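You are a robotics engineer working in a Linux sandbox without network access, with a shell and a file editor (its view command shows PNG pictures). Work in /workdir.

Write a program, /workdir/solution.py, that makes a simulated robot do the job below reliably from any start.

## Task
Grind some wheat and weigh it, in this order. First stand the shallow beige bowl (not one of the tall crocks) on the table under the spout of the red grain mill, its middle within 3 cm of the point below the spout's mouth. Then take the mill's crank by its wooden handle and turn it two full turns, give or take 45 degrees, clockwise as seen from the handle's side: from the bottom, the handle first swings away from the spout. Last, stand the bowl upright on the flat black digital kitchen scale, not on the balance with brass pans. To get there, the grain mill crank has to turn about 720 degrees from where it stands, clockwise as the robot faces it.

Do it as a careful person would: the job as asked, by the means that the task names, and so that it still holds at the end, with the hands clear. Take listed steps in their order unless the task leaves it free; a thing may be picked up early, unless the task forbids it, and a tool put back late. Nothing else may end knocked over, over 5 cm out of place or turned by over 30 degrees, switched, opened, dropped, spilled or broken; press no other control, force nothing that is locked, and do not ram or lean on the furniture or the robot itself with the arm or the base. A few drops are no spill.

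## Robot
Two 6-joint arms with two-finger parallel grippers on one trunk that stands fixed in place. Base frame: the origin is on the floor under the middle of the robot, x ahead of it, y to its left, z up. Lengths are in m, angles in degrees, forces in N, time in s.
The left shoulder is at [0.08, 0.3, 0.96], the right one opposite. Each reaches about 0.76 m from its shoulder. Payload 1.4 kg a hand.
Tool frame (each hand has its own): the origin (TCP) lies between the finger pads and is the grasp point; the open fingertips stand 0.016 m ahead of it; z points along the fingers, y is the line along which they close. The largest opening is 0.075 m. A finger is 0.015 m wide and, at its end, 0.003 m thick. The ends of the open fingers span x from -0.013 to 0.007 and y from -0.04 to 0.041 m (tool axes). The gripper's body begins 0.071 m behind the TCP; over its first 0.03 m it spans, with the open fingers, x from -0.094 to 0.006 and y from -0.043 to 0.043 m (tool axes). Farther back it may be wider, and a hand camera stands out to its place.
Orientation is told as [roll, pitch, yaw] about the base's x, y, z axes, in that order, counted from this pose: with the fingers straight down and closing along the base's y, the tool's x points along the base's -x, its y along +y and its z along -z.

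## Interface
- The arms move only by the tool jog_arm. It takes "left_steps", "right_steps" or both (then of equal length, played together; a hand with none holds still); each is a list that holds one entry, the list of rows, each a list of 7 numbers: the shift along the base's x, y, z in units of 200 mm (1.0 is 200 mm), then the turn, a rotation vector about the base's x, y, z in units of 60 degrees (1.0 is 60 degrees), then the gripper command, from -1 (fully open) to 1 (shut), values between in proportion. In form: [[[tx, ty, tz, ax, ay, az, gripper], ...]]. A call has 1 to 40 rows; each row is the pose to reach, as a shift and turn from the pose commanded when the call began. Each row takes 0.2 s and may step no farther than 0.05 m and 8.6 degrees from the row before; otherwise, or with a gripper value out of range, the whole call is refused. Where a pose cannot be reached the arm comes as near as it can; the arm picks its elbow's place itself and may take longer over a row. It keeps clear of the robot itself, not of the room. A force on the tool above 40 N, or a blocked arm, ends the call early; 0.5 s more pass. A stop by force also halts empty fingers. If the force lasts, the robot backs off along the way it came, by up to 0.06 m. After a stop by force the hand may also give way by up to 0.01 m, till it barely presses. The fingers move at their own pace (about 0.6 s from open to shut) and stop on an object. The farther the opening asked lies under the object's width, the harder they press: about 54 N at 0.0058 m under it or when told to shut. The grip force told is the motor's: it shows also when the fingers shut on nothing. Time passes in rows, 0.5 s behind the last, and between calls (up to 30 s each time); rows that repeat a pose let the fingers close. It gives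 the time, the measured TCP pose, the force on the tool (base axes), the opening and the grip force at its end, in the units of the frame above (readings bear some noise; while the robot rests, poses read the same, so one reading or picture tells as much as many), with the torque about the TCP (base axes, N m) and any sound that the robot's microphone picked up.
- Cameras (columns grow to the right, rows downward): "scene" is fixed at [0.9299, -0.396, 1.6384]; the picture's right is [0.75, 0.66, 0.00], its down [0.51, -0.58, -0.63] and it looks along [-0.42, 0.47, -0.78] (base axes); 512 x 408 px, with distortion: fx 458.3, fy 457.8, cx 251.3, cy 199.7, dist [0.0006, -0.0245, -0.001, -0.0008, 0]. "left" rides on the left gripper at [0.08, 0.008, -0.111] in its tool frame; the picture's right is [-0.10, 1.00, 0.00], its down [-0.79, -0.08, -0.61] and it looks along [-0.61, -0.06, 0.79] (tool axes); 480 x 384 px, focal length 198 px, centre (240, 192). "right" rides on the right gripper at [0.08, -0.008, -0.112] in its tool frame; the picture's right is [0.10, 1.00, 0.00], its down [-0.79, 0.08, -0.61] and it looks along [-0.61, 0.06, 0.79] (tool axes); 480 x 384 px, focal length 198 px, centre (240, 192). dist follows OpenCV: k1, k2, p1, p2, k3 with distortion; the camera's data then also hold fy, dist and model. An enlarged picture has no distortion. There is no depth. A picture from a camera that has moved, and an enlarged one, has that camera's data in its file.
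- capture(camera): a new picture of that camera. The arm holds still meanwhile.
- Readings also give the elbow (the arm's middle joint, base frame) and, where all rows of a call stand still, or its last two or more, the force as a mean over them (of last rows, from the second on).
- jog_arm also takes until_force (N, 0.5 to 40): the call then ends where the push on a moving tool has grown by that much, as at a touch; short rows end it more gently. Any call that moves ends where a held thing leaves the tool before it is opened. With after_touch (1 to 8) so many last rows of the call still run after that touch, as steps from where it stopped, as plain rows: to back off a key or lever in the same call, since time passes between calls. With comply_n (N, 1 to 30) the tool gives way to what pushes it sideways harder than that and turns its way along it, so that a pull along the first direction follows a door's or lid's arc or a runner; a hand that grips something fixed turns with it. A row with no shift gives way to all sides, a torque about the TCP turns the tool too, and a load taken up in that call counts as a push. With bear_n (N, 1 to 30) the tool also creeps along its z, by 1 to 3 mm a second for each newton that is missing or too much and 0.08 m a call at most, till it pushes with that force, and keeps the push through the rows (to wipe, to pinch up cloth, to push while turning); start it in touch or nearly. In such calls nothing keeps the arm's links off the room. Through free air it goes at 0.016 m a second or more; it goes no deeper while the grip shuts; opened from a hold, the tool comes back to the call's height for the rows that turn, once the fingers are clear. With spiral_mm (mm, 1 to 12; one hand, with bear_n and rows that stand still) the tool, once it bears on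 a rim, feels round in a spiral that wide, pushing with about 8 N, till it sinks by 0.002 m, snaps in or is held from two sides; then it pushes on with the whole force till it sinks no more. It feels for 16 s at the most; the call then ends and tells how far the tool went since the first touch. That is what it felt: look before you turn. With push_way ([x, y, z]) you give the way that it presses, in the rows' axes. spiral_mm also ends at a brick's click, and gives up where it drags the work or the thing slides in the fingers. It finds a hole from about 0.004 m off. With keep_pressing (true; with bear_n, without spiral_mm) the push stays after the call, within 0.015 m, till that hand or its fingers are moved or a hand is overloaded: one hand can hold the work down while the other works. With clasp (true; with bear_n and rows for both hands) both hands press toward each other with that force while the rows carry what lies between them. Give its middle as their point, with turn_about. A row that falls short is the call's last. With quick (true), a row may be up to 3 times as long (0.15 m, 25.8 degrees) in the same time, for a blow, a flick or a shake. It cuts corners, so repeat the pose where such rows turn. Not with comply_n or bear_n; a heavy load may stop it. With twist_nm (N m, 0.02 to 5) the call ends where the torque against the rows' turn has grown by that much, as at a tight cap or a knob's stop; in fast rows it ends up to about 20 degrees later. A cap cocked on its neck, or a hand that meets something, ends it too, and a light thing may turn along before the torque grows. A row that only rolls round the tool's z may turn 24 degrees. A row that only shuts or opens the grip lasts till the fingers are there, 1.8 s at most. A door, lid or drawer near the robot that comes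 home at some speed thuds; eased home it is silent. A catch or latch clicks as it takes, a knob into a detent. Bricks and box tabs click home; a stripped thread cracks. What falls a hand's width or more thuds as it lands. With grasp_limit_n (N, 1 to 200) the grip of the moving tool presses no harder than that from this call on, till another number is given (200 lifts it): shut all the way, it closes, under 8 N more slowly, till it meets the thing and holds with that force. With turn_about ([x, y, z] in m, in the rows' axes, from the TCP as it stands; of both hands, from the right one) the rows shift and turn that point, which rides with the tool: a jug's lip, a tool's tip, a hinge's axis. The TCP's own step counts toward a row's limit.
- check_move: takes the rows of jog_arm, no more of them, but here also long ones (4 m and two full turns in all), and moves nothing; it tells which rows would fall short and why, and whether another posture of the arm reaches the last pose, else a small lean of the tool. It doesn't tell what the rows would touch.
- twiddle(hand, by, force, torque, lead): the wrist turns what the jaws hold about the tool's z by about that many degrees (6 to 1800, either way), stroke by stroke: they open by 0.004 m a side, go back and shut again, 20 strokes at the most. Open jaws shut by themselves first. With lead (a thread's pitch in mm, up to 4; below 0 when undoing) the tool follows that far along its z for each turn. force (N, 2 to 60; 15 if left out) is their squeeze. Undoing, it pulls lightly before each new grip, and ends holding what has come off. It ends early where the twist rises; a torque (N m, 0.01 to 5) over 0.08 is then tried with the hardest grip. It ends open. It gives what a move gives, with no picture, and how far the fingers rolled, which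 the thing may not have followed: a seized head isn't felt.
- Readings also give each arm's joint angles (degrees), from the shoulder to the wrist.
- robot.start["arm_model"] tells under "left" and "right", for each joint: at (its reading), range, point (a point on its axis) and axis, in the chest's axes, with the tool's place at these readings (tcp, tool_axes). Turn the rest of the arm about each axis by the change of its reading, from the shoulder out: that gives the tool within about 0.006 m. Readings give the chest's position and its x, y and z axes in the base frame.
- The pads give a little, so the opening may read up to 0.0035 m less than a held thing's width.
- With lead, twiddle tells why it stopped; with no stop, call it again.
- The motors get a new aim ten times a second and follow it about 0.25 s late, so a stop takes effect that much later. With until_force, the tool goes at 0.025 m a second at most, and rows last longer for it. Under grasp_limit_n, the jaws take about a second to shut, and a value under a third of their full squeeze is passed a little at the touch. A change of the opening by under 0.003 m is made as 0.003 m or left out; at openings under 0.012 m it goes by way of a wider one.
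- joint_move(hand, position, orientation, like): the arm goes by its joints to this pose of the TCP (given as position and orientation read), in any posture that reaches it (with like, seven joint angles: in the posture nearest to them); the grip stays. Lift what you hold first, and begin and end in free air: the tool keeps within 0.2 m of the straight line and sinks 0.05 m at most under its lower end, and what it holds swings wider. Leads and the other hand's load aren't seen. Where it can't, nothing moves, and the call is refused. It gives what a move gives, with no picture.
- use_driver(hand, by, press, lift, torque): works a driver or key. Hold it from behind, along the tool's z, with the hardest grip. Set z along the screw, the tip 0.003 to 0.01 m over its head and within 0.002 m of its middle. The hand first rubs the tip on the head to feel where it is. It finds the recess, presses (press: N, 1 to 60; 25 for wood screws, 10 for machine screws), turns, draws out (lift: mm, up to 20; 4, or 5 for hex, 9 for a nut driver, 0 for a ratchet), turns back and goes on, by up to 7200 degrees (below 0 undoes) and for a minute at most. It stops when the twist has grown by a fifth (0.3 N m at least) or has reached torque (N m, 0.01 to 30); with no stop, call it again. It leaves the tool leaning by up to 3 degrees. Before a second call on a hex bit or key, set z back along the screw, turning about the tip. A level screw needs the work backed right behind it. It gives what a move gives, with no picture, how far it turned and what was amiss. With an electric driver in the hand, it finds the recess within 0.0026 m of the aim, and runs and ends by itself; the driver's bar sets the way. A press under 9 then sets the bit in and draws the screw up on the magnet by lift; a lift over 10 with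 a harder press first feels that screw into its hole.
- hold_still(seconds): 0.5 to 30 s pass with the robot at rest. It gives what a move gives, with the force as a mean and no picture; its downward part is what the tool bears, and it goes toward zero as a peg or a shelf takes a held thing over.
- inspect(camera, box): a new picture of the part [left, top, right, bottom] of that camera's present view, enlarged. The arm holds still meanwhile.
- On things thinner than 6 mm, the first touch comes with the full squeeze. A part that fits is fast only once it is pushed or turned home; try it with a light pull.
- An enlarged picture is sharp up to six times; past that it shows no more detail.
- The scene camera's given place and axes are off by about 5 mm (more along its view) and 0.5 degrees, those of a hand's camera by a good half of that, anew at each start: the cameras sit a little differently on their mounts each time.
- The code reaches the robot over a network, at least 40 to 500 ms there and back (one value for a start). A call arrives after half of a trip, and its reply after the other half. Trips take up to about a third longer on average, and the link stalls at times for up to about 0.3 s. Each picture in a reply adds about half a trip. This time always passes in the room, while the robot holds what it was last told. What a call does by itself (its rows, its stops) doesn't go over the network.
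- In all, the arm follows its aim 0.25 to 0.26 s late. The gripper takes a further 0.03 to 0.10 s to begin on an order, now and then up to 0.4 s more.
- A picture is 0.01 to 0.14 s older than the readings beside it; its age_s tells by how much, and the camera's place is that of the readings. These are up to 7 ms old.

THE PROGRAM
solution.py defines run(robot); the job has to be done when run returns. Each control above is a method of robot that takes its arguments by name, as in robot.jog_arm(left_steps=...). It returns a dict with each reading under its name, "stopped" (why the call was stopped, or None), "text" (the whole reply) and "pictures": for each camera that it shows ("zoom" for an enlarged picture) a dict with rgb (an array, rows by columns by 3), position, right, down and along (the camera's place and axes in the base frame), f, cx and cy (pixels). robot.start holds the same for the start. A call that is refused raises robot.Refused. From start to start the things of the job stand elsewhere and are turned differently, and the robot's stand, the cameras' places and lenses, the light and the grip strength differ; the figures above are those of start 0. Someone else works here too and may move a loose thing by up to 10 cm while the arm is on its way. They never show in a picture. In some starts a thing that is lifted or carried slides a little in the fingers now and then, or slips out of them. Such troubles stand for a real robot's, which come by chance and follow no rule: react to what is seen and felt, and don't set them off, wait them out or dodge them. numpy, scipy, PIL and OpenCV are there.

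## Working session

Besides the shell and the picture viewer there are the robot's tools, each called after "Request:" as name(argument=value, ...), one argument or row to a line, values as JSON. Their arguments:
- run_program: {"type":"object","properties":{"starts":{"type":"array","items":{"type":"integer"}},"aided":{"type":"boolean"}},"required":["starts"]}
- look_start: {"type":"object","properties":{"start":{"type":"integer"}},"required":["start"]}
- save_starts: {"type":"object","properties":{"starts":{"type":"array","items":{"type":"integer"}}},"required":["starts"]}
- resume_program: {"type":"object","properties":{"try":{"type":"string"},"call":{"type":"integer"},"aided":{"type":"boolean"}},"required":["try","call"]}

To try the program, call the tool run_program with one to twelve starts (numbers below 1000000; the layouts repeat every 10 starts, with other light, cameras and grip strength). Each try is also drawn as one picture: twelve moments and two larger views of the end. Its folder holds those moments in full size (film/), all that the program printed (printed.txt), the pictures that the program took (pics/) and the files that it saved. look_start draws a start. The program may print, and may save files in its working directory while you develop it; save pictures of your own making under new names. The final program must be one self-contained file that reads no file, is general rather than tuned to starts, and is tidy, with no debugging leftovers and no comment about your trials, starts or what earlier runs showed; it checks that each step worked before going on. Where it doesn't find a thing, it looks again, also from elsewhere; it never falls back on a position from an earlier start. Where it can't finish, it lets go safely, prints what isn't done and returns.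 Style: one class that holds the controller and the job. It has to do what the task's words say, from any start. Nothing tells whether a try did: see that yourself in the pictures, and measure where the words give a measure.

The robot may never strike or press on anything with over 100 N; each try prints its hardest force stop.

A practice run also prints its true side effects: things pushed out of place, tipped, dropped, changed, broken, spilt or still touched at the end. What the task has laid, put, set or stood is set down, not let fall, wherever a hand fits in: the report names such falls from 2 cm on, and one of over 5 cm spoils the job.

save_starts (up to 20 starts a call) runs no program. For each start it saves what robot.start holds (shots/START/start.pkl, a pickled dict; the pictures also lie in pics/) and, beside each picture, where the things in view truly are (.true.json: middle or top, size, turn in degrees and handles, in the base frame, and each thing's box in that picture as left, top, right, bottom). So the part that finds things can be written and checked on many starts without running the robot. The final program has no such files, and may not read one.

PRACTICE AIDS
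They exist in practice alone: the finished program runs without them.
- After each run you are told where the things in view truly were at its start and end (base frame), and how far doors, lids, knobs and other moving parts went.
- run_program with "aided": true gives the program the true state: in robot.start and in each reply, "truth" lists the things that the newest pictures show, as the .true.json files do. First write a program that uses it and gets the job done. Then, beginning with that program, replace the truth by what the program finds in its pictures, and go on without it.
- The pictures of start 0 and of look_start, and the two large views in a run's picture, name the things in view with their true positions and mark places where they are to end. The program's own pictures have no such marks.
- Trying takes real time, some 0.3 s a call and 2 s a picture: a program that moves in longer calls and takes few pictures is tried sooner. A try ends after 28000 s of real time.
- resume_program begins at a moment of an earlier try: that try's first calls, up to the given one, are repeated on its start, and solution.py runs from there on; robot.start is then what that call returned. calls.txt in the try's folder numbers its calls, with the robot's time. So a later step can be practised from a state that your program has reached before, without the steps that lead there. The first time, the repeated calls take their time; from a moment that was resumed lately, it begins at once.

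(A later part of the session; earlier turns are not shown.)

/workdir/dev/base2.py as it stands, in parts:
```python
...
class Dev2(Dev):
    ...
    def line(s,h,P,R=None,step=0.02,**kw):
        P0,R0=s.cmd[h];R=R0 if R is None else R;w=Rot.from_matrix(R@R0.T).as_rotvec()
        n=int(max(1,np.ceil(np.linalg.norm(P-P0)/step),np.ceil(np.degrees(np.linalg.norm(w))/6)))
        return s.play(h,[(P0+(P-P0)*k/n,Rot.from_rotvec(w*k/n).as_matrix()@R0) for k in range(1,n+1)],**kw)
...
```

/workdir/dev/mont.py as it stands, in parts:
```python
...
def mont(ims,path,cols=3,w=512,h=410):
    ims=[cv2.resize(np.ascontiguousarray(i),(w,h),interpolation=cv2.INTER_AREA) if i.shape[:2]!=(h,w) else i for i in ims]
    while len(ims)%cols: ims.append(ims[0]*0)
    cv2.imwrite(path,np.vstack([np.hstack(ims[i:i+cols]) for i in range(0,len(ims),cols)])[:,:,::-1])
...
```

View /workdir/pics/mont.png

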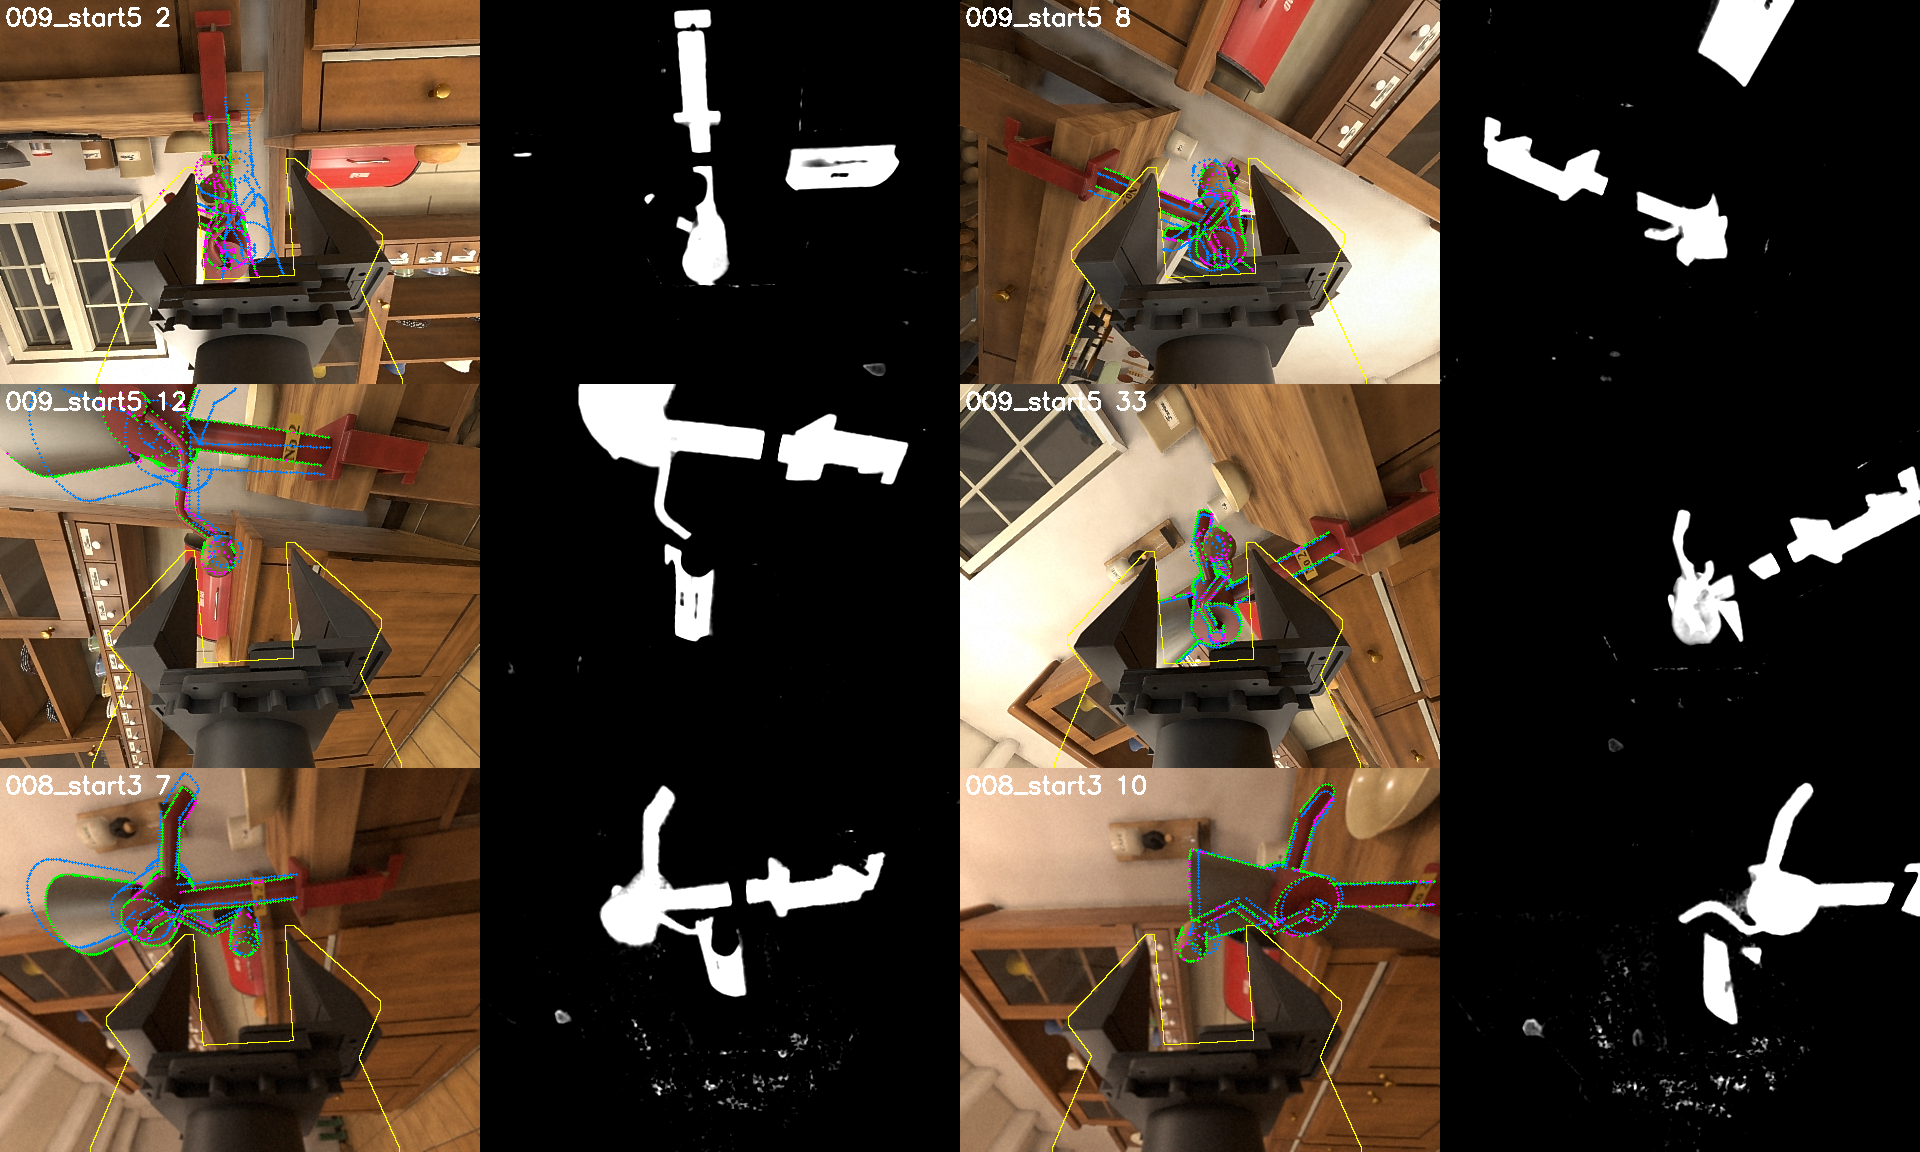

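```bash
cd /workdir/dev; export OMP_NUM_THREADS=1; cat > t14.py <<'E'
import pickle,sys,numpy as np,cv2
D=180/np.pi
im=np.full((800,1920,3),255,np.uint8)
def dot(r,j,x,y,c): cv2.circle(im,(int(j*320+160+x*18),int(r*400+200-np.clip(y,-4.9,4.9)*40)),3,c,-1)
for r in range(2):
    for j in range(6):
        cv2.rectangle(im,(j*320,r*400),(j*320+320,r*400+400),(0,0,0),2);cv2.line(im,(j*320+160,r*400),(j*320+160,r*400+400),(150,150,150))
        for y in range(-4,5): cv2.line(im,(j*320,r*400+200-y*40),(j*320+320,r*400+200-y*40),(200,200,200) if y else (0,0,0))
for run in sys.argv[1:]:
    M=pickle.load(open(f'../runs/{run}/moves.pkl','rb'))
    for h,n,a0,path,q0,q1,w,ok in M:
        if not ok: continue
        full=np.r_[[a0],path];e=(q1-full[-1])*D;moved=(q1-q0)*D
        c=(0,0,255) if 0.003<w<0.03 else ((255,0,0) if h=='left' else (0,160,0))
        for j in range(6):
            dot(0,j,np.clip(moved[j],-8,8),e[j],c)
            d=np.diff(full[:,j])*D;s=np.sign(d[-1]);k=len(d)
            while k>0 and np.sign(d[k-1])==s:k-=1
            dot(1,j,np.clip(d[k:].sum(),-8,8),e[j],c)
cv2.imwrite('../pics/mont.png',im)
E
python3 t14.py 009_start5
```

```text
(no output)
```

View /workdir/pics/mont.png

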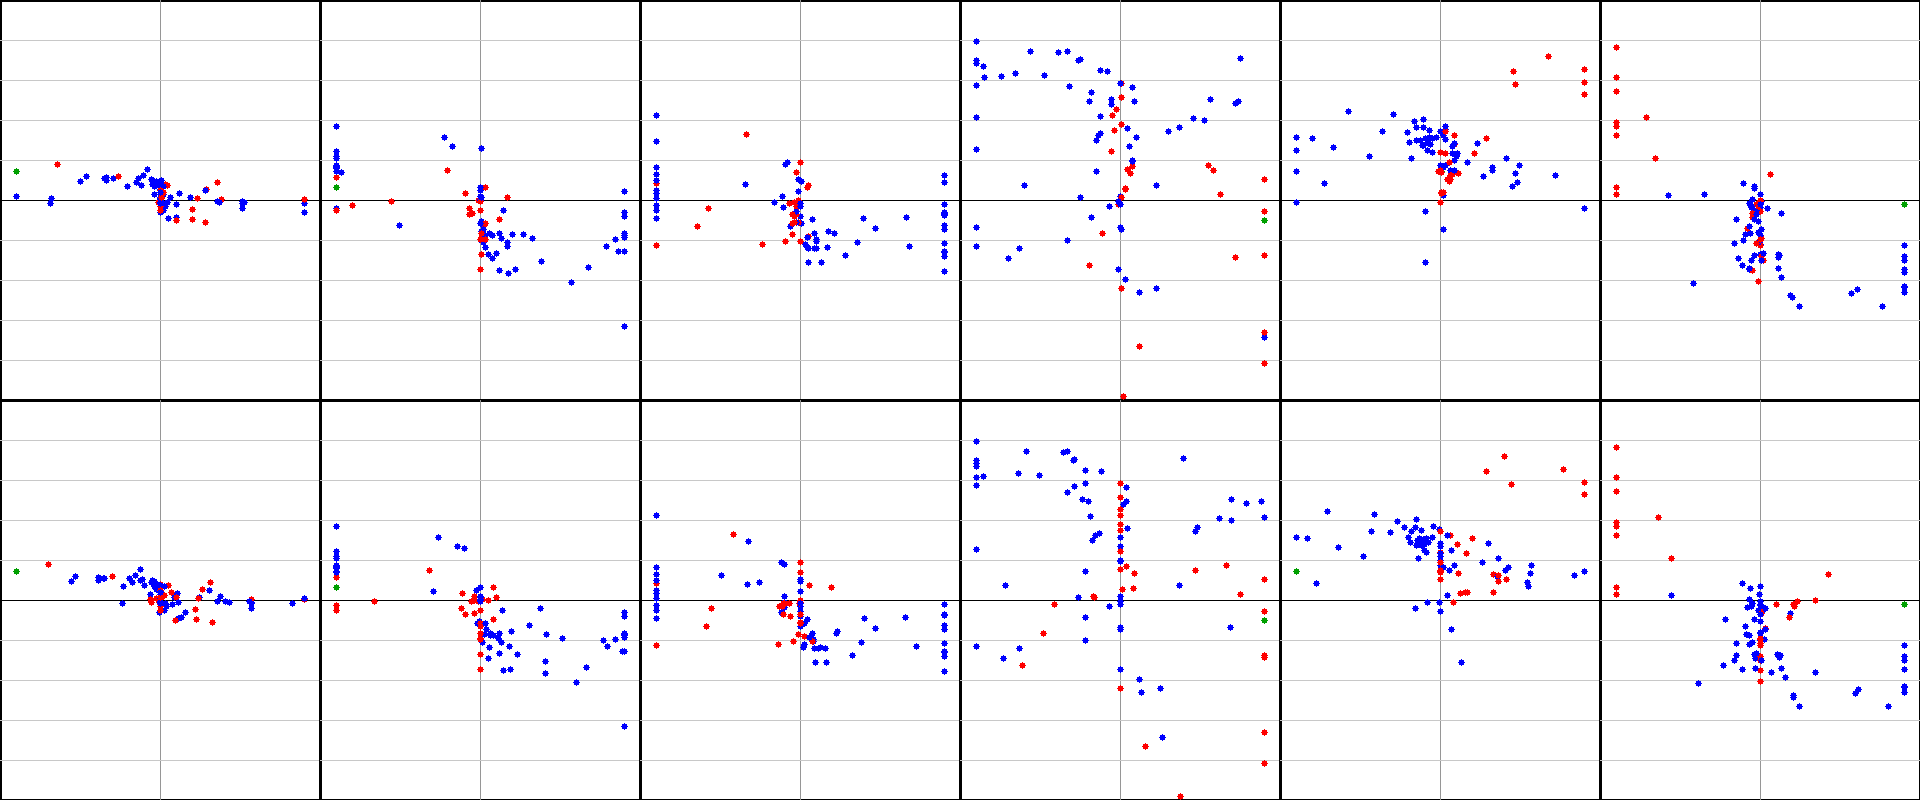

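```bash
cd /workdir/dev; export OMP_NUM_THREADS=1; sed -n 1,45p ../runs/008_start3/printed.txt | cut -c1-190; echo ...; tail -36 ../runs/008_start3/printed.txt | cut -c1-190; sed -n '/def layout/,/^def [a-z]*(/p' plan.py
```

```text
[pic 0 call 1 scene] bowl [0.721, -0.156, 0.871] tilt 0 crank -0.0
locate mill any [0.68  0.106 1.04 ] tilt 0 match 0.90
[pic 1 call 2 scene] bowl [0.721, -0.156, 0.871] tilt 0 crank -0.0
locate bowl any [ 0.714 -0.154  0.84 ] tilt 0 match 0.97
locate scale any [ 0.542 -0.282  0.84 ] tilt 0 match 0.95
> bring_bowl 0.017
  [pic 2 call 3 scene] bowl [0.721, -0.156, 0.871] tilt 0 crank -0.0
  locate bowl near [ 0.714 -0.154  0.84 ] tilt 0 match 0.97
  locate scale near [ 0.542 -0.282  0.84 ] tilt 0 match 0.95
  plan_carry left ease -1.00 style 6 places 18..20 (call 3, t 0.0)
  plan_carry right ease 0.96 style 11 places 49..49 (call 3, t 0.0)
  > carry_bowl right 11
      park left None P[0.081 0.53  1.098] off[1 1 0 0 0 0] F[1 2 0] w0.075 f0.1 (call 6, t 16.5)
      grip right 0.045 P[ 0.398 -0.299  0.884] off[0 0 0 0 0 0] F[0 0 0] w0.045 f0.0 (call 7, t 17.4)
    go right True P[ 0.642 -0.222  0.963] off[-3 -2  2  0  0  0] F[-13  -3  -3] w0.045 f0.1 (call 9, t 24.2)
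    [pic 3 call 10 scene] bowl [0.721, -0.156, 0.871] tilt 0 crank -0.0
    locate bowl near [ 0.715 -0.154  0.84 ] tilt 0 match 0.96
      [pic 4 call 11 right] bowl [0.721, -0.156, 0.871] tilt 0 crank -0.0
      measure bowl 0.91 [11.  -3.4 -3.3  2.  -2.6 -1.   0. ]
    correct True shift [-11.2   4.7  -0.6] turn [ 1.6  1.7 -2.4] crank 0.0 (call 11, t 24.2)
      move right True P[ 0.667 -0.225  0.968] off[-1  2  8  0 -1  0] F[7 2 3] w0.045 f0.1 (call 12, t 25.7)
      move right True P[ 0.66  -0.226  0.961] off[ 1  1  5  0 -1  0] F[-8 -1 -2] w0.045 f0.1 (call 13, t 26.4)
    settle True miss [ 4.  -1.3 -1.1  0.8 -0.7 -0.7] (call 13, t 26.4)
    move right True P[ 0.694 -0.221  0.886] off[-2  2  2  0  0  0] F[-10   0  -1] w0.045 f0.0 (call 14, t 28.8)
      move right True P[ 0.696 -0.222  0.888] off[1 1 1 0 0 0] F[2 1 1] w0.045 f0.1 (call 15, t 29.5)
      move right True P[ 0.694 -0.221  0.885] off[ 3  2 -3  0  0  0] F[6 1 0] w0.045 f0.0 (call 16, t 30.3)
      move right True P[ 0.69  -0.222  0.882] off[  0   0 -10   0   1   0] F[12  3  0] w0.045 f0.1 (call 17, t 31.1)
    settle True miss [-2.5 -1.3 -8.  -0.1  0.7  0. ] (call 17, t 31.1)
    grip right 0.0056 P[ 0.694 -0.219  0.888] off[ 3  4 -4  1  0  0] F[5 0 0] w0.0056 f53.9 (call 18, t 32.2)
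    move right True P[ 0.688 -0.219  0.891] off[ -3   3 -19   0   2   0] F[-7 -1 -5] w0.0056 f53.7 (call 19, t 33.6)
      move right True P[ 0.685 -0.223  0.894] off[ -9   0 -29   0   4   0] F[ 5  2 -3] w0.0056 f54.4 (call 20, t 34.4)
      move right True P[ 0.685 -0.223  0.897] off[-14  -2 -36  -1   6   1] F[ 0  0 -4] w0.0056 f54.2 (call 21, t 35.1)
      move right True P[ 0.69  -0.223  0.904] off[-16  -4 -37  -2   6   0] F[-12  -2  -5] w0.0056 f54.0 (call 22, t 35.9)
    settle True miss [-2.6 -2.5 -3.1 -1.2  1.2 -0.2] (call 22, t 35.9)
    move right True P[ 0.677 -0.16   0.906] off[-13  -7 -36  -2   5   1] F[-1  0 -5] w0.0056 f54.0 (call 23, t 41.0)
      move right True P[ 0.677 -0.157  0.907] off[-12  -8 -36  -3   6   0] F[ 6  0 -2] w0.0056 f54.0 (call 24, t 41.8)
    settle True miss [ 0.6 -2.8 -0.2 -0.9  0.2 -0.2] (call 24, t 41.8)
      move right True P[ 0.678 -0.156  0.894] off[-11  -8 -28  -3   5   0] F[-2 -2 -2] w0.0056 f54.1 (call 25, t 43.4)
      relax right None P[ 0.681 -0.156  0.891] off[-1 -1 -1  0  0  0] F[-3 -2 -1] w0.0056 f53.6 (call 27, t 45.5)
    set_down right None P[ 0.681 -0.156  0.891] off[-1 -1 -1  0  0  0] F[-3 -2 -1] w0.0056 f53.6 (call 27, t 45.5)
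    grip right 0.0446 P[ 0.681 -0.156  0.892] off[ 0 -1 -1  0  0  0] F[-1 -1  0] w0.0446 f0.0 (call 28, t 46.5)
    move right True P[ 0.646 -0.159  0.957] off[ 3  0 -5  0  0  0] F[7 2 1] w0.0446 f0.1 (call 29, t 48.6)
  park right None P[ 0.081 -0.532  1.1  ] off[ 1 -2  2 -1  0  0] F[ 2 -1  1] w0.0446 f0.0 (call 33, t 68.5)
  [pic 5 call 34 scene] bowl [0.702, -0.103, 0.871] tilt 0 crank -0.0
  locate bowl near [ 0.695 -0.101  0.84 ] tilt 0 match 0.90
...
  plan_carry left ease -0.11 style 6 places 18..15 (call 96, t 196.0)
  plan_carry right ease 0.86 style 4 places 32..22 (call 96, t 196.0)
  > carry_bowl right 4
      park left None P[0.08  0.53  1.095] off[ 0  1 -3  0  0  0] F[ 1  0 -4] w0.075 f0.0 (call 100, t 217.8)
    go right True P[ 0.606 -0.107  0.963] off[-4  1  2  0  1  0] F[-1  1  0] w0.0446 f0.1 (call 104, t 237.7)
    [pic 19 call 105 scene] bowl [0.702, -0.103, 0.871] tilt 0 crank 719.8
    locate bowl near [ 0.695 -0.101  0.84 ] tilt 0 match 0.91
      [pic 20 call 106 right] bowl [0.702, -0.103, 0.871] tilt 0 crank 719.8
      measure bowl 0.92 [-0.8 -1.1  1.8 -1.  -2.   0.1  0. ]
    correct True shift [-11.    6.2  -1.7] turn [ 0.2  1.5 -0.7] crank 717.4 (call 106, t 237.7)
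    settle True miss [-4.4  2.8  0.5  1.2  2.7  0.3] (call 106, t 237.7)
    move right True P[ 0.638 -0.088  0.896] off[-2 -1  4  0  0  0] F[-7 -2  1] w0.0446 f0.0 (call 107, t 240.3)
      move right True P[ 0.64  -0.086  0.894] off[ 0 -1  6  0  0  0] F[-4 -1  0] w0.0446 f0.0 (call 108, t 241.0)
    settle True miss [ 0.9  0.2  2.1  0.  -0.5  0.1] (call 108, t 241.0)
    grip right 0.0068 P[ 0.641 -0.086  0.894] off[ 1  0  6  0 -1  0] F[ 0 -1  2] w0.0068 f54.1 (call 109, t 242.2)
    move right True P[ 0.636 -0.087  0.897] off[-4 -1 -8  0  1  0] F[-7 -2 -3] w0.0068 f53.8 (call 110, t 243.5)
      move right True P[ 0.634 -0.089  0.899] off[ -9  -3 -15  -1   3   0] F[-11  -2  -4] w0.0068 f54.2 (call 111, t 244.3)
      move right True P[ 0.634 -0.088  0.9  ] off[-13  -5 -21  -2   5  -1] F[-4 -2 -2] w0.0068 f54.1 (call 112, t 245.1)
      move right True P[ 0.637 -0.088  0.902] off[-14  -6 -26  -2   6  -1] F[-8 -2 -4] w0.0068 f54.0 (call 113, t 245.8)
    settle True miss [-2.6 -1.2 -6.3 -0.1  1.6 -0.5] (call 113, t 245.8)
    move right True P[ 0.513 -0.206  0.92 ] off[-13   2 -26   0   5   0] F[ 6  2 -2] w0.0068 f54.2 (call 114, t 251.0)
      move right True P[ 0.514 -0.209  0.924] off[-13   4 -27   1   6   0] F[ 4  2 -3] w0.0068 f54.2 (call 115, t 251.8)
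      move right True P[ 0.514 -0.212  0.927] off[-14   4 -26   1   5   0] F[ 6  2 -3] w0.0068 f54.0 (call 116, t 252.5)
    settle True miss [-0.3  0.3  0.4  0.  -0.1  0.2] (call 116, t 252.5)
    [pic 21 call 117 scene] bowl [0.542, -0.273, 0.902] tilt 2 crank 719.8
    locate scale near [ 0.541 -0.282  0.84 ] tilt 0 match 0.95
      move right True P[ 0.515 -0.212  0.917] off[-13   4 -15   1   4   0] F[0 1 0] w0.0068 f54.1 (call 118, t 254.2)
      relax right None P[ 0.521 -0.213  0.913] off[-1  1  0  0  0  0] F[1 0 0] w0.0068 f54.3 (call 121, t 257.3)
    set_down right None P[ 0.521 -0.213  0.913] off[-1  1  0  0  0  0] F[1 0 0] w0.0068 f54.3 (call 121, t 257.3)
    grip right 0.045 P[ 0.521 -0.213  0.913] off[-1  0  0  0  0  0] F[0 1 0] w0.045 f0.1 (call 122, t 258.2)
    move right True P[ 0.481 -0.207  0.974] off[ 0 -1 -8  0  1  0] F[ 1 -1 -2] w0.045 f0.2 (call 123, t 260.6)
  park right None P[ 0.081 -0.53   1.095] off[ 1 -1 -3  0  0  0] F[-2 -1  1] w0.045 f0.1 (call 127, t 278.5)
  [pic 22 call 128 scene] bowl [0.553, -0.273, 0.889] tilt 0 crank 719.8
  locate bowl near [ 0.548 -0.271  0.858] tilt 0 match 1.00
  locate scale near [ 0.541 -0.283  0.84 ] tilt 0 match 0.95
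The wheat is ground and the bowl stands on the scale.
def layout(i):
    import json
    T={t['name']:t for t in json.load(open(f'/workdir/shots/{i%10}/pics/000_scene.true.json'))['things']}
    c=T['grain mill crank'];a=unit(c['axis']);return np.array(c['pivot']),np.column_stack([a,np.cross(UP,a),UP]),np.array(T['flour bowl']['centre']),np.array(T['grain mill catching spot']['top']),np.array(T['kitchen scale pan']['top'])
if __name__=='__main__':
    for i in range(10):
        piv,M,b,spot,pan=layout(i);print('layout',i)
        psi=np.radians(np.arange(0,360,5.))[:,None];G=np.arange(-30,81,10.)
        for side in(1,-1):
          for flip in(1,-1):
            s=''
            for c,dz in((b,0),(spot,0),(pan,0.018)):
                P,R=bowl_grip(c,psi,np.radians(G),flip);q,sl=ik(side,P+dz*UP,R);cl=clear(side,q,0.04,piv,M,pan)
                ok=(jm(q)>4)&(sl>0.006)&(cl>0.008);n=ok.sum(0);s+=' | '+''.join('.' if k==0 else str(min(k,9)) for k in n)
            th=np.radians(np.arange(0,360,15.))
            print('  side',side,'flip',flip,s)
          P,R=crank_grip(piv,M,th[:,None,None],th[None,:,None],np.radians(np.arange(-60,61,10.)));q,sl=ik(side,P,R)
          ok=(jm(q)>6)&(sl>0.012)&(clear(side,q,0.06,piv,M,pan,False)>0.012)
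          run=np.zeros(ok.shape,int);alive=ok.copy()
          for k in range(1,20):
              alive&=np.roll(ok,(-k,-k),(0,1));run+=alive
          print('     longest stroke from each 15 deg:',run.max((1,2)))
```

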